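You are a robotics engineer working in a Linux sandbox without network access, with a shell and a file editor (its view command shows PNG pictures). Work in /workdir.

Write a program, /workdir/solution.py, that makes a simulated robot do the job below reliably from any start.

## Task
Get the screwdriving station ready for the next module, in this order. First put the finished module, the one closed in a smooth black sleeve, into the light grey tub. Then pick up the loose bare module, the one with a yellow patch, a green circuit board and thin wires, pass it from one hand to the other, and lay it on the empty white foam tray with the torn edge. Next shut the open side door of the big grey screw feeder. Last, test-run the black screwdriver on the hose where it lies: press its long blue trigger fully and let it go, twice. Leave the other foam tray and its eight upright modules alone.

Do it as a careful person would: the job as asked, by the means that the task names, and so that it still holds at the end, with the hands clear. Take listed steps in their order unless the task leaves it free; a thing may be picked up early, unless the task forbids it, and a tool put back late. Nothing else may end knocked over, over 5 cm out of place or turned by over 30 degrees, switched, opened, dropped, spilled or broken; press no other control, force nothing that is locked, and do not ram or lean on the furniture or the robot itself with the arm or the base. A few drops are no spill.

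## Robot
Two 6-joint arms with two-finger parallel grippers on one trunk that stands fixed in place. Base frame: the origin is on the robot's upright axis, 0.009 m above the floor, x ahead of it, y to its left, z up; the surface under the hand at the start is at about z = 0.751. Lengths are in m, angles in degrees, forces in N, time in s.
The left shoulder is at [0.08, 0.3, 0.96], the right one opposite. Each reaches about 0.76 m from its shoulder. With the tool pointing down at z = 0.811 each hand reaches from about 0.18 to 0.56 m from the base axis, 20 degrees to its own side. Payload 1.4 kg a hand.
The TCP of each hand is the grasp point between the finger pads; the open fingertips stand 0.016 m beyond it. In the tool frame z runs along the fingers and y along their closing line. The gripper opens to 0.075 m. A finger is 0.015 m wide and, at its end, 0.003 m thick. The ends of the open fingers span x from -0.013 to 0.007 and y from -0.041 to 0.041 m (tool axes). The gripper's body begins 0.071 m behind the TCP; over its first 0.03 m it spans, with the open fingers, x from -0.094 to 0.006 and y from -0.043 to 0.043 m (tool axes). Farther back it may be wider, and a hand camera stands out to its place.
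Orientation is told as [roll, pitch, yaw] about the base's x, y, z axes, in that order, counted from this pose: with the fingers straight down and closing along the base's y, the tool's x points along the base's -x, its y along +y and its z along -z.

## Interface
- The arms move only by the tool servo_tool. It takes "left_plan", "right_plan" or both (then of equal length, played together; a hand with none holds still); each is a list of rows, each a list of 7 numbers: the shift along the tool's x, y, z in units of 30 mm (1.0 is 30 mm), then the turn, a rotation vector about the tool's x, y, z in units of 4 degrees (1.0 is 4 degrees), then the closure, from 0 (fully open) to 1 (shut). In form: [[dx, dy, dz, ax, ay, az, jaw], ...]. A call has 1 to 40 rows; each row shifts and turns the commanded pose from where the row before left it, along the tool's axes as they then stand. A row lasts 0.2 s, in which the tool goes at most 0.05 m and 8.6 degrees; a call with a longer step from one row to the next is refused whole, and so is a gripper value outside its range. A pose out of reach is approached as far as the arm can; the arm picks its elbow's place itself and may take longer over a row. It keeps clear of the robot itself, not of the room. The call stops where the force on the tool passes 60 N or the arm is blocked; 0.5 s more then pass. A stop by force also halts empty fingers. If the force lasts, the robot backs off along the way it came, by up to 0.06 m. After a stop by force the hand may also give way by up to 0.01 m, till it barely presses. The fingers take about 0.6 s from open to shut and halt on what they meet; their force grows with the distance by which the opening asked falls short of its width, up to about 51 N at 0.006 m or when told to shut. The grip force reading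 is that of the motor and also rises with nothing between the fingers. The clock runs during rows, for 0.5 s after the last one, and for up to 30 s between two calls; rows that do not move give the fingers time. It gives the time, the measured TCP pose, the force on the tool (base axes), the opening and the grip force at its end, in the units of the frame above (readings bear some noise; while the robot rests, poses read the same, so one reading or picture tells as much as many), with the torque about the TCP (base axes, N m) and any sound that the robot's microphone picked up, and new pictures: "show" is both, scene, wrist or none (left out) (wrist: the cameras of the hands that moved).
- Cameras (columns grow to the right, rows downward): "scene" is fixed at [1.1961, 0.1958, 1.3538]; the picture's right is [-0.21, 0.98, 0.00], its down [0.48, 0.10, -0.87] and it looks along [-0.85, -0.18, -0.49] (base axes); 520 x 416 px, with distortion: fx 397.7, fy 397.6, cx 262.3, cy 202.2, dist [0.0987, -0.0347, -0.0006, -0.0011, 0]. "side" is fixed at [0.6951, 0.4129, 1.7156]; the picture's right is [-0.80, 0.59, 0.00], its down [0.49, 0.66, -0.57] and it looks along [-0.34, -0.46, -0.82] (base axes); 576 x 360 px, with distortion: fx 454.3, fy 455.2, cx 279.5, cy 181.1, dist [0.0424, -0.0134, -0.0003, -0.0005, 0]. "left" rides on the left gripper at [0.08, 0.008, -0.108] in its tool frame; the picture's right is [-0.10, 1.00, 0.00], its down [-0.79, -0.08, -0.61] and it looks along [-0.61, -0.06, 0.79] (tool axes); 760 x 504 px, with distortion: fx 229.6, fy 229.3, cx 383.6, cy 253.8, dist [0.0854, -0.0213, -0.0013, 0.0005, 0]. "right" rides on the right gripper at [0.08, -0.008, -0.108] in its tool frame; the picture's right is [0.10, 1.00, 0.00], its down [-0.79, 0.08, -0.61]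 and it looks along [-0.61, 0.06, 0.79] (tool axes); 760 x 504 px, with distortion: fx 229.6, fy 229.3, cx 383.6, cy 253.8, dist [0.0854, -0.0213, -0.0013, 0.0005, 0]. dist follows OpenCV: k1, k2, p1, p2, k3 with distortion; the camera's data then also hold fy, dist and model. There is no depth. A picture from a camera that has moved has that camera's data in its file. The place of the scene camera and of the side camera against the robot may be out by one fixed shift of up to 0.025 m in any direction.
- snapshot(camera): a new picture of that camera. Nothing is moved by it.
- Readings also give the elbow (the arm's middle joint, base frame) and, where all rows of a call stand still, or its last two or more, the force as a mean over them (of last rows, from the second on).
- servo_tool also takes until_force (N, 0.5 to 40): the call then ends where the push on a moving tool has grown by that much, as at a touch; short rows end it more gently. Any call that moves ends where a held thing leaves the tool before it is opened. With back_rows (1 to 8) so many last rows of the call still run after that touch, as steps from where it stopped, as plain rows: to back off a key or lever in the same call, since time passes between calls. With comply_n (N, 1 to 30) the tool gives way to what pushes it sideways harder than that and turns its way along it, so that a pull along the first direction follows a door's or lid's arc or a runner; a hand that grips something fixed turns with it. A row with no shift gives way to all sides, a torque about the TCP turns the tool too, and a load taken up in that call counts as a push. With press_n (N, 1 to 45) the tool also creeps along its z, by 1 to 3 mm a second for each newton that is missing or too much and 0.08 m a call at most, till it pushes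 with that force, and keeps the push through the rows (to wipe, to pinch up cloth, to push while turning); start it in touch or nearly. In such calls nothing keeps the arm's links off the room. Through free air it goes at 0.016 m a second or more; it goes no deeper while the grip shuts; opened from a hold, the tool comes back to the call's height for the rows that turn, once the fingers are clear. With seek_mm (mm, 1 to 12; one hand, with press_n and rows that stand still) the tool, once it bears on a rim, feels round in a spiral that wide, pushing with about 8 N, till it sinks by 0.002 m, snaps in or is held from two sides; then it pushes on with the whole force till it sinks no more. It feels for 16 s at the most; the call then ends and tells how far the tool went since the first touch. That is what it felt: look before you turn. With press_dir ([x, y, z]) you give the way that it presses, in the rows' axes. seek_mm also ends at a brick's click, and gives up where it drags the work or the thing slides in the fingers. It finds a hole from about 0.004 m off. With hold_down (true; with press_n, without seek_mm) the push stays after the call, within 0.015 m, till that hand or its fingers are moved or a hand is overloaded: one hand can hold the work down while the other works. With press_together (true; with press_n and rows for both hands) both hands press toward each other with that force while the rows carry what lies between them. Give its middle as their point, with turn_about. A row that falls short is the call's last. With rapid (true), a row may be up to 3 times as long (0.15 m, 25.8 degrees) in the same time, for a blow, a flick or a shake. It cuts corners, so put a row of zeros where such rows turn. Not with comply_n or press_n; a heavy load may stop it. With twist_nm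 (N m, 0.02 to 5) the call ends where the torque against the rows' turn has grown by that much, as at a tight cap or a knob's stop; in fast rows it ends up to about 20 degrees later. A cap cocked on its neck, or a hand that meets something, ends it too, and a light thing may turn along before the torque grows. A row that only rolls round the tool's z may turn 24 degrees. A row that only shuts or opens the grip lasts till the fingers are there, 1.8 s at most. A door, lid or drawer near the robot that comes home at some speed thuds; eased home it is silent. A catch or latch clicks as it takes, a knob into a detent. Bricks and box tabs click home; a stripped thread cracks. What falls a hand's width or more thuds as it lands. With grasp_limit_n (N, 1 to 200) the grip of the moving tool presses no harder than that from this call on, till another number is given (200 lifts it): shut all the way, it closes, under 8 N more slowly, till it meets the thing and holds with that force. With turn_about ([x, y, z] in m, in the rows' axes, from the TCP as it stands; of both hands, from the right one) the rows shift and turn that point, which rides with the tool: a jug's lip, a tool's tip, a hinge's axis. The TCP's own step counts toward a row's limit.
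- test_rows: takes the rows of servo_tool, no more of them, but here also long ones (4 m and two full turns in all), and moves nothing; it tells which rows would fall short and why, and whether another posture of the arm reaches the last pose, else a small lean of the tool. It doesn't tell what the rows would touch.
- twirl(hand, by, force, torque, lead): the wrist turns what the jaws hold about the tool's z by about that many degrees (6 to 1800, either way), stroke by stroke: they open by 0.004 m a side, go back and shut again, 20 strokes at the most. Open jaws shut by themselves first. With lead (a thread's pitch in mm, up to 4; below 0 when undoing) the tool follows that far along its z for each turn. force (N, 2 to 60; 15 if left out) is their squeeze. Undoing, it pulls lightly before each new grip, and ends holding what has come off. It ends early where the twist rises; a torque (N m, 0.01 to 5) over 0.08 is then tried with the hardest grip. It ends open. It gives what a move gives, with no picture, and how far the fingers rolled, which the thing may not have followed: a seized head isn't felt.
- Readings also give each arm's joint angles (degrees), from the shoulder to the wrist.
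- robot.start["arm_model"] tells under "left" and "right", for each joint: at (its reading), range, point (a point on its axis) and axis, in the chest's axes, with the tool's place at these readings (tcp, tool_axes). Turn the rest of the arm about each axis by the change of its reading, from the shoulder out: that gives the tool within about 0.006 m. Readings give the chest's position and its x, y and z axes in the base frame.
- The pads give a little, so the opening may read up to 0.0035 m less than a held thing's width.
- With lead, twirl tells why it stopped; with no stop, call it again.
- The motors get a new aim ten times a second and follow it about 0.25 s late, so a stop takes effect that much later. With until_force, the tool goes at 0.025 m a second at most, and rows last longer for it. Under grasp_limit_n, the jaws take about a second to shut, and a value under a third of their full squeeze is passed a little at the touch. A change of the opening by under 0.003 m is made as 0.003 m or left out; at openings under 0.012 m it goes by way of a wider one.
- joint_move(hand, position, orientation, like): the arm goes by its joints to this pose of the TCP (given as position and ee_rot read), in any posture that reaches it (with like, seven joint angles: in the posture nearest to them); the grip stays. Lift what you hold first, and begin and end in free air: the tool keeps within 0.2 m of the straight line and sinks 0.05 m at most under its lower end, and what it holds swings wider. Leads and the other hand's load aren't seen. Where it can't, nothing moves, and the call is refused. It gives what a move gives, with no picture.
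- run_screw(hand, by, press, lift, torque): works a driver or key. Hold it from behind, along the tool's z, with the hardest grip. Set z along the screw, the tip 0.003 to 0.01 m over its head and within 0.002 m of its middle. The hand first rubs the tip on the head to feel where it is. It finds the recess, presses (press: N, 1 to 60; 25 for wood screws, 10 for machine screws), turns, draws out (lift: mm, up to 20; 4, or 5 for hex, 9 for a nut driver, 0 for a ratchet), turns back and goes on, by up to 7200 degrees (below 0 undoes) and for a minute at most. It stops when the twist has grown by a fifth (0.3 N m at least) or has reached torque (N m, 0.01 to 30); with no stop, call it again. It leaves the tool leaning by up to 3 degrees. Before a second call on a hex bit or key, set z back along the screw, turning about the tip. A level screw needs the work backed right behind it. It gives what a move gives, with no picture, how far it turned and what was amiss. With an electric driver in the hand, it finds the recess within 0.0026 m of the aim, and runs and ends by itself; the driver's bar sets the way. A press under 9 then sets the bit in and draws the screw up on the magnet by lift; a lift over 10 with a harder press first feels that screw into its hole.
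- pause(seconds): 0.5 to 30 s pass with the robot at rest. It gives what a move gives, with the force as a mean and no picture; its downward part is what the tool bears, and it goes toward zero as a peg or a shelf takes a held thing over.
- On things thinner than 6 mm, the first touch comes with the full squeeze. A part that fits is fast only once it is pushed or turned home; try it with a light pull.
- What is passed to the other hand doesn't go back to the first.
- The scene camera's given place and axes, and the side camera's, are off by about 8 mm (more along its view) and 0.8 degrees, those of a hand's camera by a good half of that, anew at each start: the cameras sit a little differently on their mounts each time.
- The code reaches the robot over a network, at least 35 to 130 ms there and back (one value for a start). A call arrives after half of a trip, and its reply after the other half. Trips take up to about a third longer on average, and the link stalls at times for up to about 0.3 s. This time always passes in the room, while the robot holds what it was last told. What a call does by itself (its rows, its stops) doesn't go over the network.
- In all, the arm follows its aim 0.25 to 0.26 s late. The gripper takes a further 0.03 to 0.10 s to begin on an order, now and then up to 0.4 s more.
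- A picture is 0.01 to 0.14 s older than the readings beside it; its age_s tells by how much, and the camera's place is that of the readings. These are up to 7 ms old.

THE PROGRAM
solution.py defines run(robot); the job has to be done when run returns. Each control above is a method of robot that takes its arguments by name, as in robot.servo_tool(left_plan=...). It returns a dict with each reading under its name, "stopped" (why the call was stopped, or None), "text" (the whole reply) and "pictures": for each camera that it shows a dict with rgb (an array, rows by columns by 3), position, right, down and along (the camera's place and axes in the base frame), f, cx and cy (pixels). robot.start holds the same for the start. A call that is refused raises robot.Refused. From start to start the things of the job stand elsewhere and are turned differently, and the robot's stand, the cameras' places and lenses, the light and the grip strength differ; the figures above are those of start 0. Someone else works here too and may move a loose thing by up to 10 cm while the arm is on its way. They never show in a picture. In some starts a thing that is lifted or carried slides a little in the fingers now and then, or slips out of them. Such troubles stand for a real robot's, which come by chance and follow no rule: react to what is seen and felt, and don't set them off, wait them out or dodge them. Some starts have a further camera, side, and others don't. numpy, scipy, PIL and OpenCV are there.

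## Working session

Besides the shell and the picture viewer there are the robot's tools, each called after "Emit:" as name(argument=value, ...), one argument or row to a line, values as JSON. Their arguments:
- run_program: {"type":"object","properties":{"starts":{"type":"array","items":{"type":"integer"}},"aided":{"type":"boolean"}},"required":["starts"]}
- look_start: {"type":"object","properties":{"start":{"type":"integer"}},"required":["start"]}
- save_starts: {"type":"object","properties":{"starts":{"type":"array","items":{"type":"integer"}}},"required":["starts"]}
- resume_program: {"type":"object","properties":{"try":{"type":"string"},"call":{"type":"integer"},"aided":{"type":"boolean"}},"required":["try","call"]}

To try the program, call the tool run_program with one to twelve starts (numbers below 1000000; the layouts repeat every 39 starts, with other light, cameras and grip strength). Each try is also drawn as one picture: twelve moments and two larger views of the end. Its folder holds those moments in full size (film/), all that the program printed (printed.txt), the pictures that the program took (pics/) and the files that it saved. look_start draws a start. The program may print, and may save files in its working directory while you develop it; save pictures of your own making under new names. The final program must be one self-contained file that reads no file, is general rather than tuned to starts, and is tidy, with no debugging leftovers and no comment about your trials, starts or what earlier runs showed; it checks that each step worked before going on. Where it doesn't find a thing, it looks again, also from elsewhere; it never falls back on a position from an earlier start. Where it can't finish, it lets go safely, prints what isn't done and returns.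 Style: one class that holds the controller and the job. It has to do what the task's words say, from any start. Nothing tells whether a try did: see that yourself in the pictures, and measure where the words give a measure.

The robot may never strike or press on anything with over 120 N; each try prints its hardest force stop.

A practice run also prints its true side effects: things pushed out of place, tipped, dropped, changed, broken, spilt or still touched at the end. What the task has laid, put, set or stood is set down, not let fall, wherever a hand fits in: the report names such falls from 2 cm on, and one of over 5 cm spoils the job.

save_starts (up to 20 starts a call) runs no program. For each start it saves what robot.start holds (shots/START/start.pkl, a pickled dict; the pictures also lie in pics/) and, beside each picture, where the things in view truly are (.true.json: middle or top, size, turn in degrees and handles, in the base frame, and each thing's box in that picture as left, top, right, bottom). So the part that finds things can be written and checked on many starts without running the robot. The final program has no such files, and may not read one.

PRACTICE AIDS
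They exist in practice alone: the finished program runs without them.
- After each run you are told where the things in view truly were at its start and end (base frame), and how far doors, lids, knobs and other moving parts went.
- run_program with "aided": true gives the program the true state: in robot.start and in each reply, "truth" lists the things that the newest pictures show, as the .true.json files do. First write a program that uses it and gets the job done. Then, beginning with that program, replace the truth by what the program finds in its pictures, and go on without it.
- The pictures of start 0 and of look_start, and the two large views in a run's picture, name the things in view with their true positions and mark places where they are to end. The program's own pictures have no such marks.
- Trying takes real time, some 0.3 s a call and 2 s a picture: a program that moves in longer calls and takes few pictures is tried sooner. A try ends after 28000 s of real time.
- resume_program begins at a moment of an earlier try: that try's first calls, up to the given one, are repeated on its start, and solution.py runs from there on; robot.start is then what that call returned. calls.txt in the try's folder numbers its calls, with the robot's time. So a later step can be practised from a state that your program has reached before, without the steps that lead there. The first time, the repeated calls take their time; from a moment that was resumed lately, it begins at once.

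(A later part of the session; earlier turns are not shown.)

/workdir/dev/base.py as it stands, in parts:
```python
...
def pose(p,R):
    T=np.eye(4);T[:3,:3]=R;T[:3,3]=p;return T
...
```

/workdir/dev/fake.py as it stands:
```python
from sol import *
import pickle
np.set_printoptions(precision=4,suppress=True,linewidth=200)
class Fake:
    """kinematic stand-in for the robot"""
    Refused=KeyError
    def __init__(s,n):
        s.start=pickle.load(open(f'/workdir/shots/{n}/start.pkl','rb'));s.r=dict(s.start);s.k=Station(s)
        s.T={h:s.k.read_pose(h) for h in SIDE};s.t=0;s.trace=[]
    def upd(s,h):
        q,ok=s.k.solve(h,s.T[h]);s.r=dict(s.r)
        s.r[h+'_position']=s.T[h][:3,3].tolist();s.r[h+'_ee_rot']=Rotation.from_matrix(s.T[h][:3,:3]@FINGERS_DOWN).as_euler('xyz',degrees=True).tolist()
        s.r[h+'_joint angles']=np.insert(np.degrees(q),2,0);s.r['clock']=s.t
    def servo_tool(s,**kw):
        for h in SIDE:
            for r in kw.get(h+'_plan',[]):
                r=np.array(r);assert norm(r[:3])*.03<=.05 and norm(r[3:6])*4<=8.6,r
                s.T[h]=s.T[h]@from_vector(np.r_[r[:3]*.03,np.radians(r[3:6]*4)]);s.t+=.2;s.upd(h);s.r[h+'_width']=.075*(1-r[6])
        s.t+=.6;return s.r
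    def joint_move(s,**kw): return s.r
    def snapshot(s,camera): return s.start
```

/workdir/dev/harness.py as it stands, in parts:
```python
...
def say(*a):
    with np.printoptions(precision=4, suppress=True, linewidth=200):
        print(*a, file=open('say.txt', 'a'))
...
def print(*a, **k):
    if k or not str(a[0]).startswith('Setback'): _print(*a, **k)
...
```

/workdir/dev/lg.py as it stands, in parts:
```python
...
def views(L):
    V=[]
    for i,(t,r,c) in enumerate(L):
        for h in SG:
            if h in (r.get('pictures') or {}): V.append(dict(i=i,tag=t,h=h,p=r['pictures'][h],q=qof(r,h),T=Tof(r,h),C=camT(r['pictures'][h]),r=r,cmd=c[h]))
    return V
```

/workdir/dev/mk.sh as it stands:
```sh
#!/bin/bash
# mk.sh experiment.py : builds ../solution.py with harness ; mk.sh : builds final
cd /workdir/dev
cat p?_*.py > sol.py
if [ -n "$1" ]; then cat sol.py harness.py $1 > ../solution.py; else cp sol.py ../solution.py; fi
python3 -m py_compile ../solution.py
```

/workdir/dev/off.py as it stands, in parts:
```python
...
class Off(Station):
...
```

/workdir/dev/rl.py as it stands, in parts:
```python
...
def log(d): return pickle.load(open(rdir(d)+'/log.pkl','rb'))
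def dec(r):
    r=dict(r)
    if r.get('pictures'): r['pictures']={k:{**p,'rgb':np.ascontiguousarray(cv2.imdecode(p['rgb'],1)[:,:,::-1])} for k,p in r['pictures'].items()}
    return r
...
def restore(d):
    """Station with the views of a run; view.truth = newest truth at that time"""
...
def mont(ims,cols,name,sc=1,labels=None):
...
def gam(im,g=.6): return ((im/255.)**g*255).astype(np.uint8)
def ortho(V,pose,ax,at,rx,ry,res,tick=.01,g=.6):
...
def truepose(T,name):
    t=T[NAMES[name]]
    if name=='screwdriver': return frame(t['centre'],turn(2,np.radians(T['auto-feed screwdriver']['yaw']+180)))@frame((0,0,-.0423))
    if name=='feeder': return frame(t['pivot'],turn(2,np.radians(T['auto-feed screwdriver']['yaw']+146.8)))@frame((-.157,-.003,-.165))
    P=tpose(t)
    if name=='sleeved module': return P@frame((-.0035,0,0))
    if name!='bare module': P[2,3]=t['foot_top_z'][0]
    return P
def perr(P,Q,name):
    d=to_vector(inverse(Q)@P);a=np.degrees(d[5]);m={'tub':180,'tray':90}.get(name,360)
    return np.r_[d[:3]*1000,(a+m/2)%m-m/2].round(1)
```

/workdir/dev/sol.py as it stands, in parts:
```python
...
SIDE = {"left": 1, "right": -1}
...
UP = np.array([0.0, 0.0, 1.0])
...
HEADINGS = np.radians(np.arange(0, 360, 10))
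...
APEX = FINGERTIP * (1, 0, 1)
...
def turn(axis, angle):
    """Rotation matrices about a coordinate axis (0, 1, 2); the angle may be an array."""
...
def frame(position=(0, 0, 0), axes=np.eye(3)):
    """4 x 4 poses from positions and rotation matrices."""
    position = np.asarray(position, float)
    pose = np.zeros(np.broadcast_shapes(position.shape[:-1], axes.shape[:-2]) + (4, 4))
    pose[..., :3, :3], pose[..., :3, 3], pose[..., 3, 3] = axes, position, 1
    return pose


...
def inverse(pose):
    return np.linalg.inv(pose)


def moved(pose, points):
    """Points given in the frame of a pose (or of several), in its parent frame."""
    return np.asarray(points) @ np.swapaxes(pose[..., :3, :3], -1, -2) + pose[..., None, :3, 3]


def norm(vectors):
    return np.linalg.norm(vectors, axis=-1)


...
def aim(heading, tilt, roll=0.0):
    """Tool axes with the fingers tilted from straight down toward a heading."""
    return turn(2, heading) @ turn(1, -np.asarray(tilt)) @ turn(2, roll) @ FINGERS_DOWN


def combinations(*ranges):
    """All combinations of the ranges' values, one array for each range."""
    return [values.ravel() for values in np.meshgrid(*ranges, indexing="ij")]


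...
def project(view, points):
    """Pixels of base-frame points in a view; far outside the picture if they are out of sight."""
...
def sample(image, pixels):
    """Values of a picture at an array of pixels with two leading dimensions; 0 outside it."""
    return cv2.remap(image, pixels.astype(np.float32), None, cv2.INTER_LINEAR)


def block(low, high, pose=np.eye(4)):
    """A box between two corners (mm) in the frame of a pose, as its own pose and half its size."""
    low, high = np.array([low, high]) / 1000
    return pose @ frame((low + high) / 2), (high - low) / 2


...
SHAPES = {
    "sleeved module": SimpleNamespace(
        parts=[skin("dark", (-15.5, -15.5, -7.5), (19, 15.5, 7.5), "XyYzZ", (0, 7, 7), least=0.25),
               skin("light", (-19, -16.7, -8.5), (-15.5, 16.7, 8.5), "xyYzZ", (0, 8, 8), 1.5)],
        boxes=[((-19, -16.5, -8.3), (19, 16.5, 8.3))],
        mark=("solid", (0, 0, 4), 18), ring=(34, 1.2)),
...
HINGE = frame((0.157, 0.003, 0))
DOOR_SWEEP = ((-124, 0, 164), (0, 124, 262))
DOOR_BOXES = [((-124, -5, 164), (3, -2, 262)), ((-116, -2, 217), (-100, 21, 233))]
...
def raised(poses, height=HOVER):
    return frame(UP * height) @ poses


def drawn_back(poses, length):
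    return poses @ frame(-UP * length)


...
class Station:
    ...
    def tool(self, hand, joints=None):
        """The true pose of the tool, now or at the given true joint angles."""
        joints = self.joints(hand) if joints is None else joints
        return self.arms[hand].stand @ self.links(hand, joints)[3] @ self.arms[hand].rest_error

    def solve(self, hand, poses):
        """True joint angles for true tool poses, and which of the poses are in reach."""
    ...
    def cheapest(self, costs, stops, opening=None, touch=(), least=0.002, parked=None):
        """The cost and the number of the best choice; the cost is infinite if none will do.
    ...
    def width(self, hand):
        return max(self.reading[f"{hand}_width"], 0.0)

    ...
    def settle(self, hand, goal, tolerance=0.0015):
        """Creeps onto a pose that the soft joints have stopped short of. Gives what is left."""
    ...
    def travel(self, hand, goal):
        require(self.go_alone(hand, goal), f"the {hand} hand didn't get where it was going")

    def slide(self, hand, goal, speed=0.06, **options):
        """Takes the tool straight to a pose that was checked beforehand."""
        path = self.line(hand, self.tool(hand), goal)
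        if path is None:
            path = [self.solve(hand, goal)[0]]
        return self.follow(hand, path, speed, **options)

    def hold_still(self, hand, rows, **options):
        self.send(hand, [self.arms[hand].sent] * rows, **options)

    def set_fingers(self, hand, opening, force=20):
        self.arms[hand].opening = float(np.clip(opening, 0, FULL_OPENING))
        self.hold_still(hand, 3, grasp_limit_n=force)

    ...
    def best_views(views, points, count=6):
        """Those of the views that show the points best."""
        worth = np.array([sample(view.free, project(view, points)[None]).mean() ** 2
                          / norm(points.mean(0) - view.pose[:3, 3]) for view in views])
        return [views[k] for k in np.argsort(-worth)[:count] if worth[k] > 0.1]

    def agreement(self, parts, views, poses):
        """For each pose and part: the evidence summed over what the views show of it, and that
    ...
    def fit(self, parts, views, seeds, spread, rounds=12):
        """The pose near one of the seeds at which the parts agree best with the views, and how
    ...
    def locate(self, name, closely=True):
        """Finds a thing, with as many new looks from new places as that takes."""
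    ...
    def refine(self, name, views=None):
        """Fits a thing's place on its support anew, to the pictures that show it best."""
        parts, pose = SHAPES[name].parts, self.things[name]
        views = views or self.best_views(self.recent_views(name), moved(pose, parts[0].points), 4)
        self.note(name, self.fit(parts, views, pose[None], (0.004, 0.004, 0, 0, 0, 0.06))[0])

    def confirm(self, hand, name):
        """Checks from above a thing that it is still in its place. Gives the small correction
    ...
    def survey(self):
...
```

```bash
cd /workdir/dev && python3 blk.py '015*'; python3 - <<'E'
from rl import *
for d,I in (('013_start29',(188,189,150)),('013_start5',(198,199,329)),('013_start35',(157,158)),('013_start3',(127,))):
    L=log(d)
    for i in I: print(d,i,round(L[i][1]['clock']-L[i-1][1]['clock'],1),len(L[i][2]['right_plan']),L[i-1][1]['right_joint angles'],L[i][1]['right_joint angles'],L[i-1][1]['right_torque'])
L=log('015_start10')
for i,(n,r,kw,st) in enumerate(L):
    if 'lean' in st or 'press_n' in kw: print(i,round(r['clock']-L[i-1][1]['clock'],1),r['right_joint angles'],r['right_force'],r['right_torque'])
    if 'press_n' in kw: t=r['text']
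print(t[t.index('chest axes'):])
E
```

```text
015_start35 65 n3 pos 0.150 rot 22 dq [ 6.  4. 12.] F [-5. -3. 13.]  
015_start10 78 n2 pos 0.177 rot 28 dq [ 8.  5. 15.] F [-5. -2. 17.]  
015_start10 64 n2 pos 0.182 rot 29 dq [ 9.  3. 16.] F [-5. -1. 17.]  
015_start35 66 n2 pos 0.189 rot 29 dq [ 8.  5. 16.] F [-5. -2. 15.]  
015_start10 79 n2 pos 0.195 rot 31 dq [ 9.  4. 18.] F [ 2.  0. 18.]  
015_start35 67 n2 pos 0.209 rot 33 dq [ 9.  4. 20.] F [ 3.  1. 14.]  
015_start35 53 n2 pos 0.210 rot 33 dq [ 8.  6. 18.] F [-1. -2. 16.]  
015_start10 65 n2 pos 0.211 rot 34 dq [10.  4. 19.] F [-5. -2. 20.]  
015_start10 80 n2 pos 0.219 rot 35 dq [ 9.  5. 20.] F [-0. -0. 18.]  
015_start35 54 n2 pos 0.230 rot 36 dq [ 9.  7. 19.] F [-1. -2. 18.]  
015_start35 68 n2 pos 0.230 rot 36 dq [ 9.  5. 21.] F [ 3.  1. 17.]  
015_start10 66 n2 pos 0.234 rot 37 dq [11.  5. 21.] F [-4. -0. 22.]  
015_start10 81 n2 pos 0.240 rot 37 dq [11.  6. 20.] F [-11.  -4.   3.] row 2 (right hand): the arm was blocked (hand o 
015_start35 55 n2 pos 0.252 rot 38 dq [10.  8. 19.] F [-11.  -6.   3.] row 2 (right hand): the arm was blocked (hand o 
015_start35 69 n2 pos 0.252 rot 38 dq [11.  5. 22.] F [-10.  -4.   4.] row 2 (right hand): the arm was blocked (hand o 
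015_start10 67 n2 pos 0.254 rot 39 dq [13.  6. 21.] F [-9. -2.  2.] row 2 (right hand): the arm was blocked (hand o 
013_start29 188 1.0 2 [16.8, 54.7, 0.0, 76.7, -1.9, 87.9, -1.8] [17.0, 54.6, 0.0, 77.0, -1.9, 87.9, -1.7] [0.1, -0.17, -0.02]
013_start29 189 2.3 6 [17.0, 54.6, 0.0, 77.0, -1.9, 87.9, -1.7] [17.5, 55.3, 0.0, 78.7, 0.6, 86.3, -1.0] [0.05, -0.19, 0.03]
013_start29 150 1.6 6 [15.4, 61.5, 0.0, 63.4, 6.0, 78.3, -9.6] [15.7, 60.8, 0.0, 66.3, 9.1, 77.7, -9.0] [0.04, -0.14, 0.0]
013_start5 198 1.0 2 [5.6, 31.3, 0.0, 109.6, 15.1, 121.8, 47.8] [5.6, 31.4, 0.0, 109.7, 14.9, 121.7, 47.8] [-0.08, -0.22, 0.05]
013_start5 199 2.2 6 [5.6, 31.4, 0.0, 109.7, 14.9, 121.7, 47.8] [5.6, 30.4, 0.0, 110.3, 10.1, 124.3, 48.0] [-0.09, -0.22, 0.05]
013_start5 329 2.2 6 [7.8, 30.0, 0.0, 114.7, 8.0, 125.3, 47.9] [7.8, 28.7, 0.0, 115.5, 4.2, 127.7, 48.3] [-0.14, -0.41, 0.08]
013_start35 157 1.0 2 [20.3, 71.1, 0.0, 51.3, -1.6, 82.6, -2.4] [20.2, 70.8, 0.0, 52.3, -1.6, 82.7, -2.4] [0.07, -0.19, -0.02]
013_start35 158 1.4 2 [20.2, 70.8, 0.0, 52.3, -1.6, 82.7, -2.4] [20.2, 69.4, 0.0, 54.9, -7.0, 82.3, -2.1] [0.06, -0.19, 0.0]
013_start3 127 1.9 6 [15.6, 37.3, 0.0, 93.4, 50.8, 91.1, -90.8] [15.7, 37.6, 0.0, 93.5, 50.6, 90.7, -90.8] [-0.02, 0.0, -0.01]
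62 1.1 [17.3, 72.5, 0.0, 39.2, 19.0, 88.2, -1.9] [-5.8, -2.4, 5.8] [0.0, -0.09, 0.06]
63 1.1 [17.1, 72.7, 0.0, 38.7, 20.8, 88.2, -1.9] [-0.4, -1.0, 11.2] [0.04, -0.08, 0.03]
64 1.4 [17.2, 72.5, 0.0, 39.4, 21.0, 88.4, -2.0] [-4.8, -0.7, 17.0] [0.07, -0.21, -0.01]
65 1.3 [17.3, 73.1, 0.0, 39.5, 19.9, 88.6, -1.9] [-4.6, -2.4, 19.6] [0.12, -0.26, 0.09]
66 1.0 [17.2, 73.8, 0.0, 39.2, 18.1, 88.4, -1.9] [-3.8, -0.3, 21.8] [0.1, -0.27, 0.01]
67 1.6 [17.1, 74.0, 0.0, 40.7, 11.4, 88.9, -1.9] [-9.1, -1.9, 1.5] [0.1, -0.29, -0.05]
76 1.1 [17.0, 73.1, 0.0, 38.3, 18.7, 88.1, -2.0] [9.0, 2.8, 5.8] [0.03, -0.01, -0.01]
77 1.2 [17.0, 73.2, 0.0, 38.3, 19.5, 88.2, -2.1] [8.4, 1.4, 11.6] [0.07, -0.07, 0.02]
78 1.1 [16.9, 72.9, 0.0, 39.8, 18.0, 88.3, -2.0] [-5.1, -2.1, 16.8] [0.05, -0.22, 0.0]
79 1.0 [16.9, 73.4, 0.0, 40.9, 15.5, 88.7, -2.2] [2.5, 0.4, 17.8] [0.01, 0.02, -0.01]
80 1.1 [17.1, 74.4, 0.0, 40.5, 13.3, 89.3, -2.1] [-0.5, -0.4, 18.1] [0.08, -0.03, 0.04]
81 1.5 [16.8, 74.8, 0.0, 41.1, 6.7, 89.5, -2.3] [-10.8, -3.6, 3.4] [0.0, -0.06, -0.02]
90 2.7 [17.1, 76.0, 0.0, 38.7, 9.7, 88.8, -1.8] [-2.1, -0.2, 5.0] [0.01, 0.02, -0.02]
91 2.6 [16.7, 79.8, 0.0, 39.2, -2.7, 89.2, -1.8] [-8.0, -3.1, 11.0] [0.0, 0.25, 0.01]
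92 2.7 [16.7, 80.5, 0.0, 39.8, -5.1, 89.2, -1.7] [-5.1, -2.2, 27.9] [-1.42, 4.44, -0.1]
93 2.6 [16.8, 81.7, 0.0, 38.7, -4.3, 89.3, -1.7] [-9.4, -3.3, 36.3] [-1.8, 5.52, -0.17]
94 2.7 [16.8, 82.2, 0.0, 38.1, -3.6, 89.3, -1.7] [-8.6, -2.9, 38.3] [-2.01, 6.15, -0.17]
chest axes: [[1.0, 0.0, 0.001], [0.0, 1.0, -0.0001], [-0.001, 0.0001, 1.0]]
stops so far: 2
```

```bash
cd /workdir/dev && python3 - <<'E'
from rl import *
for d in ('013_start31','013_start5','013_start3','013_start7','013_start19','012_start1','012_start4'):
    st=restore(d);L=st.L;print(d,perr(st.things['screwdriver'],truepose(st.truth,'screwdriver'),'screwdriver'));n=0
    for a in st.arms.values(): a.rest_error=np.eye(4)
    for i,(nm,r,kw,s) in enumerate(L[:-1]):
        if 'test_screwdriver' in s and 'lean' in L[i+1][3] and 'lean' not in s and n<4:
            h='left' if 'left_plan' in kw else 'right';o=[];n+=1
            for j in (i-1,i,i+2,i+4):
                st.reading=L[j][1];o.append((moved(inverse(st.things['screwdriver']),moved(st.tool(h),[APEX]))[0]*1000).round(0))
            print('  ',i,*o,r[h+'_force'],L[i+6][1].get(h+'_force'),L[i+6][1].get(h+'_torque'))
L=log('013_start31');print(L[162][1]['left_force'],L[162][1]['left_torque'])
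E
cat off.py | head -60
```

```text
013_start31 [ 0.6  1.3  1.8 -0.9]
   147 [-22.  -1.  51.] [-22.   1.  43.] [-22.   1.  42.] [-22.   2.  41.] [6.3, -1.2, 2.5] [-3.8, 1.6, 16.8] [0.03, -0.09, -0.02]
   172 [23. -0. 50.] [21.  0. 44.] [21.  1. 43.] [21.  4. 39.] [-0.1, 0.1, 3.1] [-0.1, 0.2, 17.6] [-0.01, -0.14, -0.04]
   187 [23. -0. 50.] [22.  0. 45.] [21.  1. 42.] [22.  3. 40.] [-0.1, 0.8, 2.6] [1.7, -0.5, 18.3] [-0.04, -0.16, 0.0]
013_start5 [-1.1  3.9 -0.3 -2.5]
   165 [23. -5. 51.] [24. -5. 45.] [23. -4. 43.] [23. -4. 42.] [0.3, 0.0, 4.6] [0.6, 0.0, 18.8] [0.01, -0.13, -0.01]
   187 [25. -3. 51.] [24. -4. 45.] [24. -3. 43.] [23. -1. 42.] [1.0, 0.4, 3.8] [-0.3, 0.2, 19.5] [-0.05, -0.03, 0.01]
   203 [13. 13. 39.] [10. 17. 28.] [ 9. 18. 27.] [10. 19. 26.] [4.9, 2.4, 2.3] [-1.3, -0.3, 17.8] [-0.12, -0.21, 0.02]
   230 [21. -3. 49.] [24. -4. 45.] [23. -3. 43.] [22. -1. 41.] [-1.4, 0.3, 4.0] [0.4, -0.1, 18.2] [-0.01, -0.1, -0.05]
013_start3 [ 5.6 -1.   0.8 -0. ]
   115 [22.  1. 52.] [22.  2. 44.] [22.  2. 44.] [23.  3. 43.] [1.1, 0.3, 4.1] [-1.7, -0.5, 18.7] [0.08, 0.03, -0.06]
   132 [22.  0. 52.] [22.  1. 45.] [22.  2. 44.] [22.  3. 42.] [1.7, 0.9, 3.7] [-0.4, 0.1, 19.2] [0.04, 0.08, 0.03]
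013_start7 [ 2.4 -1.1 -1.5 -0. ]
   116 [21. -0. 51.] [22. -2. 44.] [23. -0. 42.] [23.  0. 40.] [-0.3, 0.6, 2.5] [0.2, 1.3, -1.5] [-0.02, -0.08, -0.04]
   128 [21.  0. 51.] [22. -1. 45.] [22. -1. 41.] [22. -2. 44.] [1.3, 1.3, 3.6] [-2.6, 4.5, -4.4] [-0.03, -0.04, -0.01]
013_start19 [-1.4 -4.5 -3.  -0.4]
   127 [21. -1. 51.] [22. -0. 46.] [22. -0. 45.] [21. -0. 42.] [4.0, 2.8, 3.3] [1.7, 2.3, 4.1] [-0.1, -0.05, 0.03]
   136 [22. -1. 52.] [22. -0. 45.] [22. -0. 44.] [20. -0. 41.] [1.5, 1.6, 4.4] [6.6, 3.6, 5.0] [-0.04, 0.02, 0.02]
012_start1 [ 2.2  3.1 -0.8 -0.7]
   130 [22. -0. 50.] [22. -0. 44.] [23.  1. 43.] [22.  1. 40.] [-2.1, 1.1, 4.3] [1.9, 0.4, 3.0] [0.06, -0.03, 0.03]
   140 [22.  0. 51.] [23. -0. 44.] [23.  1. 43.] [23.  1. 40.] [-2.3, -0.7, 3.7] [-3.2, 0.7, 24.1] [-0.22, 0.08, -0.06]
012_start4 [-3.   0.6  5.  -0.7]
   123 [24.  1. 49.] [23. -1. 44.] [23.  0. 43.] [23.  1. 41.] [4.8, 0.3, 3.1] [-1.2, 1.0, 16.9] [0.01, 0.04, -0.01]
   140 [21. -0. 51.] [22. -1. 44.] [23.  0. 43.] [23.  1. 41.] [1.9, 1.2, 3.3] [-2.3, -0.8, 17.9] [-0.03, 0.0, 0.0]
[4.1, -0.6, 42.8] [-0.09, -0.25, 0.02]
from fake import *
from rl import truepose, NAMES
import sys,os,time
os.chdir('/workdir');sys.path.insert(0,'/workdir');from tab import truth
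class Off(Station):
    def __init__(s,n,seed=0):
        super().__init__(Fake(n));T=s.T=truth(n);s.bench=T['pass tub']['foot_top_z'][0];s.out=[];s.angle=np.radians(T['separator door']['now']);s.ming=1;s.maxz=0
        R=np.random.default_rng(n+100*seed)
        for k in SHAPES: s.note(k,truepose(T,k))
        if seed:
            for k in HOLDERS:
                for _ in range(50):
                    P=frame(turn(2,R.uniform(0,7))[:,0]*R.uniform(.05,.1))@s.things[k]@frame(axes=turn(2,R.uniform(-3,3)))
                    if s.room(P[None,:2,3],k).min()>.05 and P[0,3]>.2: s.note(k,P);break
        for h in SIDE: s.slide(h,s.parking(h,0))
    def survey(s): s.solids['door']=[block(*DOOR_SWEEP,s.things['feeder']@HINGE)];return True
    def look(s,h):
        v=SimpleNamespace(pose=s.tool(h)@s.arms[h].mount);s.views.append(v);return v
    def locate(s,name,closely=True):
        if name in HOLDERS and s.moved_at[name]:
            P=s.things[name];s.note(name,frame(P[:3,3],turn(2,bearing(P[:3,0]))))
        if getattr(s,'looks',0): s.look_at(s.mark(name));s.look_at(s.mark(name))
    def confirm(s,h,n): s.look(h);return np.eye(4)
    def is_holding(s,h): return True
    def fit(s,parts,views,seeds,*a): return seeds[0],1
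    def grip(s,h,hold):
        s.set_fingers(h,hold.width);s.arms[h].load=hold;s.solids.pop(hold.name,None);s.out.append(f'{h[0].upper()}{hold.width*1000:.0f}/{s.tilt(h)}')
    def tilt(s,h): return round(np.degrees(np.arccos(-s.tool(h)[2,2])))
    def unload(s,h):
        n=s.arms[h].load.name;super().unload(h);s.out.append('drop/%d(%d)'%(s.tilt(h),1000*norm((s.things[n]-s.things[HOLDERS[n]])[:2,3])))
    def nudge_toward(s,*a): s.out.append('NUDGE');super().nudge_toward(*a)
    def see_door(s):
        if s.door_pressed: s.angle=0
        F=s.things['feeder']
        if getattr(s,'looks',0):
            for spot,side in (((0.07, .03, 0.2), (-.3, 1, 0.2)),((0.07, 0.03, 0.2), (0.3, 1, 0.2))):
                v=s.look_at(moved(F,[spot])[0],F[:3,:3]@side);s.out.append(str((moved(inverse(F),[v.pose[:3,3]])[0]*100).round().astype(int)))
        s.solids['door']=[block(*b,F@HINGE@frame(axes=turn(2,-s.angle))) for b in DOOR_BOXES];return s.angle
    def press(s,*a): return True
    def route(s,h,g):
        p=super().route(h,g)
        if p is not None and s.arms[h].load: s.maxz=max(s.maxz,(s.tool(h,p)@s.arms[h].load.carried)[:,2,3].max()-s.bench-.0085)
        return p
    def trace(s,*a):
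        if a[0] in('door plan','trigger plan'): s.out.append(' '.join([a[0][0]+':'+a[1][0].upper()]+[str(np.round(x).astype(int)) if np.ndim(x) else str(x) for x in a[2:]]))
if __name__=='__main__':
    import io,contextlib
    seed=int(sys.argv[1]);Off.looks=int(sys.argv[2])
    for n in (map(int,sys.argv[3:]) if len(sys.argv)>3 else range(39)):
        t=time.time();s=Off(n,seed);f=io.StringIO()
        with contextlib.redirect_stdout(f): s.work()
        print(n,*s.out[:22],'z%d'%(s.maxz*1000),'%ds'%(time.time()-t),*sorted(set(f.getvalue().replace('The job is done.','').split('\n'))),flush=True)
```

```bash
cd /workdir/dev && cat > x4.py <<'E'
def main(self, rec):
    self.survey(); self.solids['door'] = [block(*DOOR_SWEEP, self.things["feeder"] @ HINGE)]
    self.locate("screwdriver")
    skew, tilt = combinations(np.radians([0, -5, 5, -10, 10]), np.radians([55, 60, 65]))
    D = self.things['screwdriver']
    tools = D @ frame((0.027, 0, 0.021), aim(skew - np.pi / 2, tilt, -np.pi / 2)) @ frame(-APEX + (0, 0, 0.002))
    cost, best, hand = min((*self.cheapest(3 * abs(skew) + 3 * abs(tilt - 1.05), [(hand, tools), (hand, raised(drawn_back(tools, 0.04), 0.02))], 0.056, ("screwdriver", "bench", "low clutter"), least=-0.01), hand) for hand in SIDE)
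    say("plan", hand, round(cost, 2), np.degrees([skew[best], tilt[best]]), np.degrees(self.solve(hand, tools[best])[0]), tools[best][:3, :3].T @ UP)
    self.arms[hand].opening = 0.056
    self.travel(hand, raised(drawn_back(tools[best], 0.04), 0.02))
    tool0 = self.confirm(hand, "screwdriver") @ tools[best]
    D = self.things['screwdriver']
    def T(name='screwdriver trigger'):
        for _, r, _, _ in rec.log[::-1]:
            for t in r.get('truth', []):
                if t['name'] == name: return t
    h0 = np.array(T()['handles'][0]); c0 = np.array(T('clear screw tube')['centre'])
    say('handle in own frame', moved(inverse(D), [h0]) * 1000)
    at = lambda: (moved(inverse(D), moved(self.tool(hand), [APEX]))[0] * 1000).round(0)
    rep = lambda f: say('  ', f, abs(T()['now']), 'w', round(self.width(hand) * 1000, 1), at(), np.round(self.reading[hand + '_force']), self.reading[hand + '_grip_force'], (np.array(T()['handles'][0]) - h0) * 1000, (np.array(T('clear screw tube')['centre']) - c0) * 1000, self.clicks, (self.reading['stopped'] or '')[:70])
    c = tool0[:3, 1] * np.sign(tool0[2, 1])
    tool = frame(c * 0.007) @ tool0
    self.slide(hand, drawn_back(tool, 0.03), 0.04); self.settle(hand, drawn_back(tool, 0.03), 0.002); rep('before')
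    self.slide(hand, tool, 0.03); rep('in')
    self.settle(hand, tool, 0.002); rep('settled')
    rec.snapshot(camera=hand)
    for k in range(2):
        self.slide(hand, frame(-c * 0.008) @ tool, 0.03); rep('down')
        for w in (0.05, 0.044, 0.0):
            self.set_fingers(hand, w, 200); rep(w)
        self.hold_still(hand, 3); rep('held')
        rec.snapshot(camera=hand)
        self.set_fingers(hand, 0.056, 200); rep('open')
    self.slide(hand, drawn_back(tool, 0.04), 0.04); rep('out')
E
./mk.sh x4.py
```

```text
(no output)
```

Emit:
run_program(
  starts=[10,35,5],
  aided=true,
)

```text
start 10: the program ran to its end; ended at 147 s after 80 calls; force stops 0; side effects: driver is still touched; picture: runs/016_start10/film.png
truly, at the start (base frame, m): sleeved module middle [0.53, -0.074, 0.762], turned -14.0 degrees; pass tub middle [0.438, 0.268, 0.772], turned -52.0 degrees; electronics module middle [0.463, -0.024, 0.763], turned 64.0 degrees; torn foam tray middle [0.733, 0.276, 0.761], turned 63.0 degrees; separator door middle [0.79, 0.056, 0.968], turned to 40.0 degrees (shut 0.0, open 110.0); screwdriver trigger middle [0.708, -0.123, 0.796], turned to -0.0 degrees (shut 0.0, open 3.0); round sticker middle [0.487, 0.285, 0.754], turned 26.0 degrees; tape strip middle [0.501, 0.208, 0.754], turned -45.0 degrees; screwdriver direction switch middle [0.7, -0.184, 0.794], slid to -0.004 (shut -0.004, open 0.004); reject tub middle [0.31, 0.664, 0.772], turned -40.0 degrees; auto-feed screwdriver middle [0.7, -0.058, 0.776], turned -94.0 degrees; clear screw tube middle [0.747, -0.076, 0.817]
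truly, at the end (base frame, m): sleeved module middle [0.53, -0.074, 0.762], turned -14.0 degrees; pass tub middle [0.438, 0.268, 0.772], turned -52.0 degrees; electronics module middle [0.463, -0.024, 0.763], turned 64.0 degrees; torn foam tray middle [0.733, 0.276, 0.761], turned 63.0 degrees; separator door middle [0.79, 0.056, 0.968], turned to 40.0 degrees (shut 0.0, open 110.0); screwdriver trigger middle [0.693, -0.13, 0.797], turned to -0.0 degrees (shut 0.0, open 3.0); auto-feed screwdriver middle [0.691, -0.064, 0.776], turned -101.0 degrees; clear screw tube middle [0.739, -0.088, 0.815]; screwdriver direction switch middle [0.678, -0.189, 0.794], slid to -0.004 (shut -0.004, open 0.004); screwdriver hose bundle middle [0.823, -0.148, 0.761]; module holder middle [0.073, 0.589, 0.768], turned -41.0 degrees; reject tub middle [0.31, 0.664, 0.772], turned -40.0 degrees; change bit button middle [0.883, 0.116, 0.786], slid to -0.0 (shut 0.0, open 0.002); manual feed button middle [0.885, 0.117, 0.812], slid to -0.0 (shut 0.0, open 0.002); screw feeder middle [0.963, 0.012, 0.904], turned -127.0 degrees; vibration dial middle [0.857, -0.033, 1.062], turned to -0.0 degrees (shut -110.0, open 110.0)
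truly, parts that move: separator door turns from 0 (shut) to 110 (open) degrees: 40 at the start, 40 to 40 on the way, 40 at the end; screwdriver trigger turns from 0 (shut) to 3 (open) degrees: -0 at the start, -0 to -0 on the way, -0 at the end; screwdriver direction switch slides from -4 (shut) to 4 (open) mm: -4 at the start, -4 to -4 on the way, -4 at the end; tester power switch turns from -24 (shut) to 24 (open) degrees: -24 at the start, -24 to -24 on the way, -24 at the end; test button slides from 0 (shut) to 2 (open) mm: -0 at the start, -0 to -0 on the way, -0 at the end; belt speed dial turns from -100 (shut) to 100 (open) degrees: 0 at the start, 0 to 0 on the way, 0 at the end; tester lid turns from 0 (shut) to 105 (open) degrees: 105 at the start, 105 to 105 on the way, 105 at the end; belt stop button slides from 0 (shut) to 2 (open) mm: -0 at the start, -0 to -0 on the way, -0 at the end

start 35: the program crashed; ended at 98 s after 46 calls; force stops 0; side effects: none; picture: runs/016_start35/film.png
truly, at the start (base frame, m): sleeved module middle [0.534, -0.003, 0.767], turned -18.0 degrees; pass tub middle [0.387, 0.362, 0.775], turned -95.0 degrees; electronics module middle [0.541, 0.203, 0.768], turned -17.0 degrees; torn foam tray middle [0.762, 0.351, 0.766], turned -124.0 degrees; separator door middle [0.801, 0.111, 0.973], turned to 40.0 degrees (shut 0.0, open 110.0); screwdriver trigger middle [0.709, -0.063, 0.801], turned to -0.0 degrees (shut 0.0, open 3.0); tape strip middle [0.523, 0.28, 0.759], turned -48.0 degrees; round sticker middle [0.514, 0.359, 0.759], turned 22.0 degrees; screwdriver direction switch middle [0.697, -0.123, 0.799], slid to -0.004 (shut -0.004, open 0.004); auto-feed screwdriver middle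 [0.705, 0.003, 0.781], turned -98.0 degrees
truly, at the end (base frame, m): sleeved module middle [0.534, -0.003, 0.767], turned -18.0 degrees; pass tub middle [0.387, 0.362, 0.775], turned -95.0 degrees; electronics module middle [0.541, 0.203, 0.768], turned -17.0 degrees; torn foam tray middle [0.762, 0.351, 0.766], turned -124.0 degrees; separator door middle [0.801, 0.111, 0.973], turned to 40.0 degrees (shut 0.0, open 110.0); screwdriver trigger middle [0.709, -0.063, 0.801], turned to -0.0 degrees (shut 0.0, open 3.0); auto-feed screwdriver middle [0.705, 0.003, 0.781], turned -98.0 degrees; clear screw tube middle [0.751, -0.018, 0.822]; screwdriver direction switch middle [0.697, -0.123, 0.799], slid to -0.004 (shut -0.004, open 0.004); screwdriver hose bundle middle [0.849, -0.089, 0.766]; module holder middle [0.119, 0.687, 0.775], turned -45.0 degrees; manual feed button middle [0.9, 0.166, 0.817], slid to -0.0 (shut 0.0, open 0.002); change bit button middle [0.898, 0.165, 0.791], slid to -0.0 (shut 0.0, open 0.002); screw feeder middle [0.971, 0.056, 0.909], turned -131.0 degrees; vibration dial middle [0.863, 0.018, 1.067], turned to 0.0 degrees (shut -110.0, open 110.0); feeder power switch middle [0.891, -0.051, 1.074], turned to 24.0 degrees (shut -24.0, open 24.0)
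truly, parts that move: separator door turns from 0 (shut) to 110 (open) degrees: 40 at the start, 40 to 40 on the way, 40 at the end; screwdriver trigger turns from 0 (shut) to 3 (open) degrees: -0 at the start, -0 to -0 on the way, -0 at the end; screwdriver direction switch slides from -4 (shut) to 4 (open) mm: -4 at the start, -4 to -4 on the way, -4 at the end; manual feed button slides from 0 (shut) to 2 (open) mm: -0 at the start, -0 to -0 on the way, -0 at the end; change bit button slides from 0 (shut) to 2 (open) mm: -0 at the start, -0 to -0 on the way, -0 at the end; vibration dial turns from -110 (shut) to 110 (open) degrees: 0 at the start, 0 to 0 on the way, 0 at the end; hopper lid turns from 0 (shut) to 108 (open) degrees: -0 at the start, -0 to -0 on the way, -0 at the end; counter reset button slides from 0 (shut) to 2 (open) mm: -0 at the start, -0 to -0 on the way, -0 at the end
Traceback (most recent call last):
  File "solution.py", line 1644, in run
    try: main(st, rec)
         ~~~~^^^^^^^^^
  File "solution.py", line 1659, in main
    tool0 = self.confirm(hand, "screwdriver") @ tools[best]
            ~~~~~~~~~~~~^^^^^^^^^^^^^^^^^^^^^
  File "solution.py", line 1129, in confirm
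    raise RuntimeError(f"the {name} is not where it was")
RuntimeError: the screwdriver is not where it was

start 5: the program ran to its end; ended at 125 s after 70 calls; force stops 0; side effects: none; picture: runs/016_start5/film.png
truly, at the start (base frame, m): sleeved module middle [0.394, -0.175, 0.77], turned -60.0 degrees; pass tub middle [0.559, 0.185, 0.779], turned 3.0 degrees; electronics module middle [0.333, 0.064, 0.771], turned 2.0 degrees; torn foam tray middle [0.656, -0.048, 0.769], turned -10.0 degrees; separator door middle [0.668, -0.272, 0.976], turned to 40.0 degrees (shut 0.0, open 110.0); screwdriver trigger middle [0.483, -0.338, 0.805], turned to -0.0 degrees (shut 0.0, open 3.0); screwdriver direction switch middle [0.434, -0.374, 0.802], slid to -0.004 (shut -0.004, open 0.004); auto-feed screwdriver middle [0.524, -0.287, 0.784], turned -140.0 degrees; clear screw tube middle [0.544, -0.333, 0.825]; screwdriver hose bundle middle [0.556, -0.449, 0.769]; round sticker middle [0.624, 0.105, 0.762], turned -20.0 degrees; vibration dial middle [0.651, -0.382, 1.07], turned to 0.0 degrees (shut -110.0, open 110.0); feeder power switch middle [0.625, -0.452, 1.077], turned to 24.0 degrees (shut -24.0, open 24.0); tape strip middle [0.577, 0.041, 0.762], turned -91.0 degrees; screw feeder middle [0.757, -0.427, 0.912], turned -173.0 degrees; module holder middle [0.554, 0.613, 0.778], turned -87.0 degrees
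truly, at the end (base frame, m): sleeved module middle [0.394, -0.175, 0.77], turned -60.0 degrees; pass tub middle [0.559, 0.185, 0.779], turned 3.0 degrees; electronics module middle [0.333, 0.064, 0.771], turned 2.0 degrees; torn foam tray middle [0.656, -0.048, 0.769], turned -10.0 degrees; separator door middle [0.668, -0.272, 0.976], turned to 40.0 degrees (shut 0.0, open 110.0); screwdriver trigger middle [0.5, -0.349, 0.805], turned to -0.0 degrees (shut 0.0, open 3.0); auto-feed screwdriver middle [0.534, -0.293, 0.784], turned -132.0 degrees; clear screw tube middle [0.557, -0.333, 0.826]; screwdriver direction switch middle [0.456, -0.392, 0.802], slid to -0.004 (shut -0.004, open 0.004); screwdriver hose bundle middle [0.564, -0.452, 0.769]; change bit button middle [0.776, -0.298, 0.794], slid to -0.0 (shut 0.0, open 0.002); manual feed button middle [0.778, -0.298, 0.82], slid to -0.0 (shut 0.0, open 0.002); screw feeder middle [0.757, -0.427, 0.912], turned -173.0 degrees; vibration dial middle [0.651, -0.382, 1.07], turned to 0.0 degrees (shut -110.0, open 110.0); feeder power switch middle [0.625, -0.452, 1.077], turned to 24.0 degrees (shut -24.0, open 24.0); tape strip middle [0.577, 0.041, 0.762], turned -91.0 degrees
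truly, parts that move: separator door turns from 0 (shut) to 110 (open) degrees: 40 at the start, 40 to 40 on the way, 40 at the end; screwdriver trigger turns from 0 (shut) to 3 (open) degrees: -0 at the start, -0 to -0 on the way, -0 at the end; screwdriver direction switch slides from -4 (shut) to 4 (open) mm: -4 at the start, -4 to -4 on the way, -4 at the end; vibration dial turns from -110 (shut) to 110 (open) degrees: 0 at the start, 0 to 0 on the way, 0 at the end; feeder power switch turns from -24 (shut) to 24 (open) degrees: 24 at the start, 24 to 24 on the way, 24 at the end; counter reset button slides from 0 (shut) to 2 (open) mm: -0 at the start, -0 to -0 on the way, -0 at the end; manual feed button slides from 0 (shut) to 2 (open) mm: -0 at the start, -0 to -0 on the way, -0 at the end; change bit button slides from 0 (shut) to 2 (open) mm: -0 at the start, -0 to -0 on the way, -0 at the end
```

```bash
cd /workdir/runs; for d in 016*; do echo == $d; cat $d/say.txt; done
```

```text
== 016_start10
plan right 0.98 [ 5. 60.] [ 17.39    66.723   78.604  -23.1971 103.7753  98.5604] [-0.     0.866 -0.5  ]
handle in own frame [[20.0198 -2.3592 39.6467]]
   before 0.0 w 55.8 [28. 18. 47.] [-4.  0.  8.] 0.0 [1. 0. 0.] [1. 0. 0.] 0 
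   in 0.0 w 55.9 [36. -2. 43.] [-20.  -5.  11.] 0.1 [16.  1.  0.] [10. -1. -1.] 0 
   settled 0.0 w 55.9 [36. -2. 43.] [-20.  -5.  11.] 0.1 [16.  1.  0.] [10. -1. -1.] 0 
   down 0.0 w 55.9 [36. -2. 44.] [-10.  -2.  12.] 0.2 [16.  1.  0.] [10. -1. -1.] 0 
   0.05 0.0 w 49.6 [35. -1. 41.] [-13.  -4.  10.] 0.0 [16.  1.  0.] [10.  0. -1.] 0 
   0.044 0.0 w 43.7 [35. -0. 39.] [-13.  -4.  10.] 0.1 [16.  2.  0.] [10.  0. -1.] 0 
   0.0 0.0 w 3.4 [33.  8. 22.] [-12.  -2.   7.] 58.1 [17.  2.  0.] [11.  1. -2.] 0 
   held 0.0 w 3.4 [33.  8. 22.] [-12.  -2.   7.] 58.0 [17.  2.  0.] [11.  1. -2.] 0 
   open 0.0 w 55.9 [35. -4. 42.] [-15.  -4.  10.] 0.1 [17.  2.  0.] [11.  1. -1.] 0 
   down 0.0 w 56.1 [35. -4. 44.] [-16.  -4.  11.] 0.1 [17.  2.  0.] [11.  1. -1.] 0 
   0.05 0.0 w 49.9 [35. -3. 42.] [-12.  -3.   8.] 0.0 [17.  2.  0.] [11.  1. -1.] 0 
   0.044 0.0 w 43.9 [34. -2. 40.] [-12.  -2.   8.] 0.0 [18.  2.  0.] [11.  1. -2.] 0 
   0.0 0.0 w 3.4 [33.  6. 22.] [-13.  -3.   7.] 57.5 [19.  3.  0.] [11.  2. -2.] 0 
   held 0.0 w 3.4 [33.  6. 22.] [-12.  -4.   7.] 57.9 [19.  3.  0.] [11.  2. -2.] 0 
   open 0.0 w 55.9 [35. -5. 44.] [-14.  -3.  10.] 0.1 [18.  3.  0.] [11.  2. -1.] 0 
   out 0.0 w 56.1 [24. 26. 48.] [12.  4. -6.] 0.1 [-13.  -7.   0.] [ -8. -12.  -2.] 0 
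cpu 26.661620426000002
== 016_start35
plan right 1.17 [ 5. 60.] [ 24.3076  72.9109  63.573  -12.3009 113.398  104.9723] [-0.     0.866 -0.5  ]
cpu 20.559263545
== 016_start5
plan left inf [ 0. 55.] [ 60.2896  93.6151  13.7509  18.6312  97.6973 -83.6127] [-0.      0.8192 -0.5736]
handle in own frame [[19.0146 -0.159  44.2394]]
   before 0.0 w 55.7 [25. 25. 50.] [-3. -0. 11.] 0.0 [ 4. -2.  0.] [4. 0. 0.] 0 
   in 0.0 w 55.4 [25. 19. 50.] [-6.  4. 11.] 0.2 [11. -7.  0.] [ 9. -1.  0.] 0 
   settled 0.0 w 55.4 [25. 19. 50.] [-6.  4. 11.] 0.2 [11. -7.  0.] [ 9. -1.  0.] 0 
   down 0.0 w 55.4 [25. 16. 49.] [-7.  4. 14.] 0.0 [14. -9.  1.] [11. -1.  0.] 0 
   0.05 0.0 w 49.9 [25. 16. 48.] [-3. -2. 11.] 0.0 [ 15. -10.   1.] [12. -1.  1.] 0 
   0.044 0.0 w 43.2 [23. 17. 41.] [-5.  2. 10.] 0.1 [13. -9.  4.] [ 9. -2. 10.] 0 
   0.0 0.0 w 13.0 [24. 24. 14.] [-3.  2.  8.] 56.7 [ 7. -5.  6.] [ 1.  3. 17.] 0 
   held 0.0 w 13.0 [24. 25. 14.] [-4.  2.  7.] 57.0 [ 7. -5.  6.] [ 1.  3. 17.] 0 
   open 0.0 w 55.4 [25. 19. 23.] [ 0. -2.  7.] 0.0 [15. -9.  1.] [13.  0.  1.] 0 
   down 0.0 w 55.4 [24. 19. 23.] [ 1. -5.  7.] 0.1 [15. -9.  1.] [13.  0.  1.] 0 
   0.05 0.0 w 49.6 [25. 20. 20.] [ 1. -3.  6.] 0.1 [15. -9.  1.] [13.  0.  1.] 0 
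   0.044 0.0 w 43.2 [26. 22. 17.] [-2.  1.  6.] 0.1 [15. -9.  1.] [13.  0.  1.] 0 
   0.0 0.0 w 14.5 [25. 22. 17.] [-1. -0.  7.] 56.5 [11. -7.  3.] [ 9. -1.  7.] 0 
   held 0.0 w 14.5 [25. 22. 17.] [-1. -0.  7.] 56.6 [11. -7.  3.] [ 9. -1.  7.] 0 
   open 0.0 w 55.1 [25. 19. 21.] [-1.  0.  7.] 0.1 [15. -9.  1.] [13.  0.  1.] 0 
   out 0.0 w 55.7 [27. 30. 40.] [-4.  8.  0.] 0.0 [15. -9.  1.] [13.  0.  1.] 0 
cpu 21.477842851
```

```bash
cd /workdir/dev && python3 - <<'E'
from rl import *
ims=[]
st=restore('016_start10');S=[dec(r)['pictures']['right']['rgb'] for n,r,kw,s in st.L if n=='snapshot' and kw['camera']=='right'][-4:-1]
ims+=[cv2.resize(gam(s[120:420,200:560],.7),None,fx=1.25,fy=1.25) for s in S]
# top and side orthos of the driver
V=[];
for d in ('013_start5','013_start31','013_start3'):
    st=restore(d);D=st.things['screwdriver'] if d!='013_start5' else None
    W=[v for v in st.views if 'test_screwdriver' not in st.L[v.call][3] or 'confirm' not in st.L[v.call][3]]
    if D is None: W=W[:47];st.refine('screwdriver',W[-2:]);D=st.things['screwdriver']
    c=moved(D,[(0.02,0.02,0.02)])[0];W=[v for v in W if sample(v.free,project(v,moved(D,[(-.06,.03,.02),(.06,.04,.02)]))[None]).all()]
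    v=min(W,key=lambda v:norm((v.pose[:3,3]-c)*(1,1,.3)));print(moved(inverse(D),[v.pose[:3,3]]))
    ims.append(ortho([v],D,2,0.022,(-.1,.12),(-.06,.07),.0005,.02))
mont(ims,3,'o')
E
```

```text
[[-0.0032 -0.0176  0.2399]]
[[0.0381 0.1059 0.206 ]]
[[-0.039  -0.0085  0.2434]]
```

View /workdir/v/o.png

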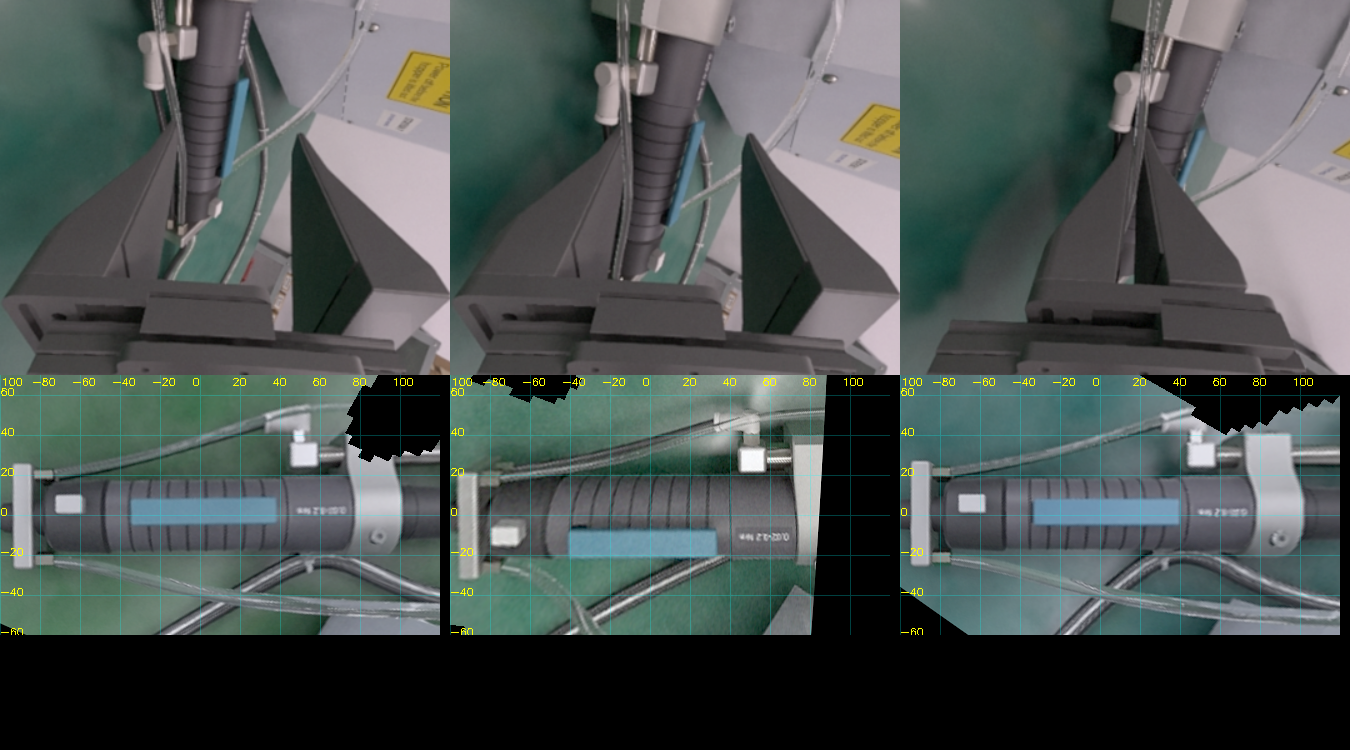

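```bash
cd /workdir/dev; sed -i 's/s.door_pressed/s.door_pushes/' off.py; cat > lev.py <<'E'
from off import *
o=[]
for n in range(39):
    s=Off(n);s.survey();s.solids['door']=[block(*b,s.things['feeder']@HINGE) for b in DOOR_BOXES]
    heading,tilt,roll=combinations(HEADINGS,np.radians(np.arange(0,61,1)),np.radians([0,-90,90]))
    spot=moved(s.things['screwdriver'],[(0.027,0,0.044)])[0];tools=frame(spot,aim(heading,tilt,roll))@frame(-APEX)
    def costs(hand):
        q=s.solve(hand,tools)[0];tips=moved(s.tool(hand,q[:,None]+1e-4*np.eye(7,6)),[APEX])[:,:,0,2]
        return 60*abs((tips[:,3:6]-tips[:,6:])/1e-4).max(1).clip(.04)+.1*abs(roll)+.3*tilt
    c,b,h=min((*s.cheapest(costs(h),[(h,raised(tools,z)) for z in (-.004,.04)],0,('screwdriver',)),h) for h in SIDE)
    q=s.solve(h,tools[b])[0]
    o.append((round(float(costs(h)[b]-.1*abs(roll[b])-.3*tilt[b])/60,3),n,h[0],np.degrees([heading[b],tilt[b],roll[b],q[2]-s.arms[h].crook]).round().astype(int).tolist(),round(float(norm((spot-s.arms[h].base)[:2])),3)))
for x in sorted(o)[::-1][:20]: print(*x)
E
python3 lev.py
```

```text
0.171 35 r [50, 60, 0, 18] 0.704
0.148 10 r [340, 59, 0, 21] 0.681
0.119 29 r [330, 59, 0, 23] 0.653
0.104 2 r [330, 51, 0, 27] 0.628
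0.084 11 l [0, 29, -90, 26] 0.607
0.047 38 r [110, 1, 0, 69] 0.439
0.047 31 l [340, 9, -90, 57] 0.509
0.046 23 r [20, 8, 90, 68] 0.481
0.046 5 r [10, 9, 90, 82] 0.444
0.046 4 r [10, 8, 90, 71] 0.472
0.045 34 r [20, 8, 90, 94] 0.405
0.045 32 r [20, 8, 90, 60] 0.5
0.045 25 r [10, 8, 90, 98] 0.392
0.045 17 r [10, 8, 90, 89] 0.421
0.045 15 r [20, 8, 90, 74] 0.467
0.045 13 r [10, 8, 90, 105] 0.366
0.045 12 r [10, 8, 90, 102] 0.375
0.044 30 r [100, 2, 0, 87] 0.388
0.044 24 r [20, 7, 90, 97] 0.391
0.044 21 r [110, 2, 0, 43] 0.491
```

```bash
cd /workdir/dev && cat > flip.py <<'E'
from rl import *
for d in sys.argv[1:]:
    st=restore(d);parts=SHAPES['screwdriver'].parts;o=[]
    k=[i for i,v in enumerate(st.views) if 'confirm' in st.L[v.call][3] and ('test_screwdriver' in st.L[v.call][3] or st.L[v.call][3][-5:-3]==['main','confirm'])][0]
    T=truepose(st.views[k].truth,'screwdriver')
    for V in (st.views[:14],st.views[:k]):
        near=st.best_views(V,moved(T,parts[0].points))
        for P in (T,T@frame(axes=turn(2,np.pi))):
            Q,s=st.fit(parts,near,P[None],(.007,.007,0,0,0,.12));f,w=st.agreement(parts,near,Q[None]);o.append(f'{s:.2f}')
            if len(V)>14: o.append(str((f/w)[0].round(1)))
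    print(d,*o,(w/w.sum())[0].round(2))
E
python3 flip.py 013_start31 016_start35 013_start5 013_start3 012_start4 013_start10
```

```text
013_start31 0.88 0.79 0.81 [1.  0.6 0.5 0.4 0.9 1. ] 0.75 [ 1.   0.6 -0.   0.5  1.   0.3] [0.54 0.34 0.04 0.01 0.02 0.05]Traceback (most recent call last):
  File "/workdir/dev/flip.py", line 4, in <module>
    k=[i for i,v in enumerate(st.views) if 'confirm' in st.L[v.call][3] and ('test_screwdriver' in st.L[v.call][3] or st.L[v.call][3][-5:-3]==['main','confirm'])][0]
      ~~~~~~~~~~~~~~~~~~~~~~~~~~~~~~~~~~~~~~~~~~~~~~~~~~~~~~~~~~~~~~~~~~~~~~~~~~~~~~~~~~~~~~~~~~~~~~~~~~~~~~~~~~~~~~~~~~~~~~~~~~~~~~~~~~~~~~~~~~~~~~~~~~~~~~~~~~~~^^^
IndexError: list index out of range
```

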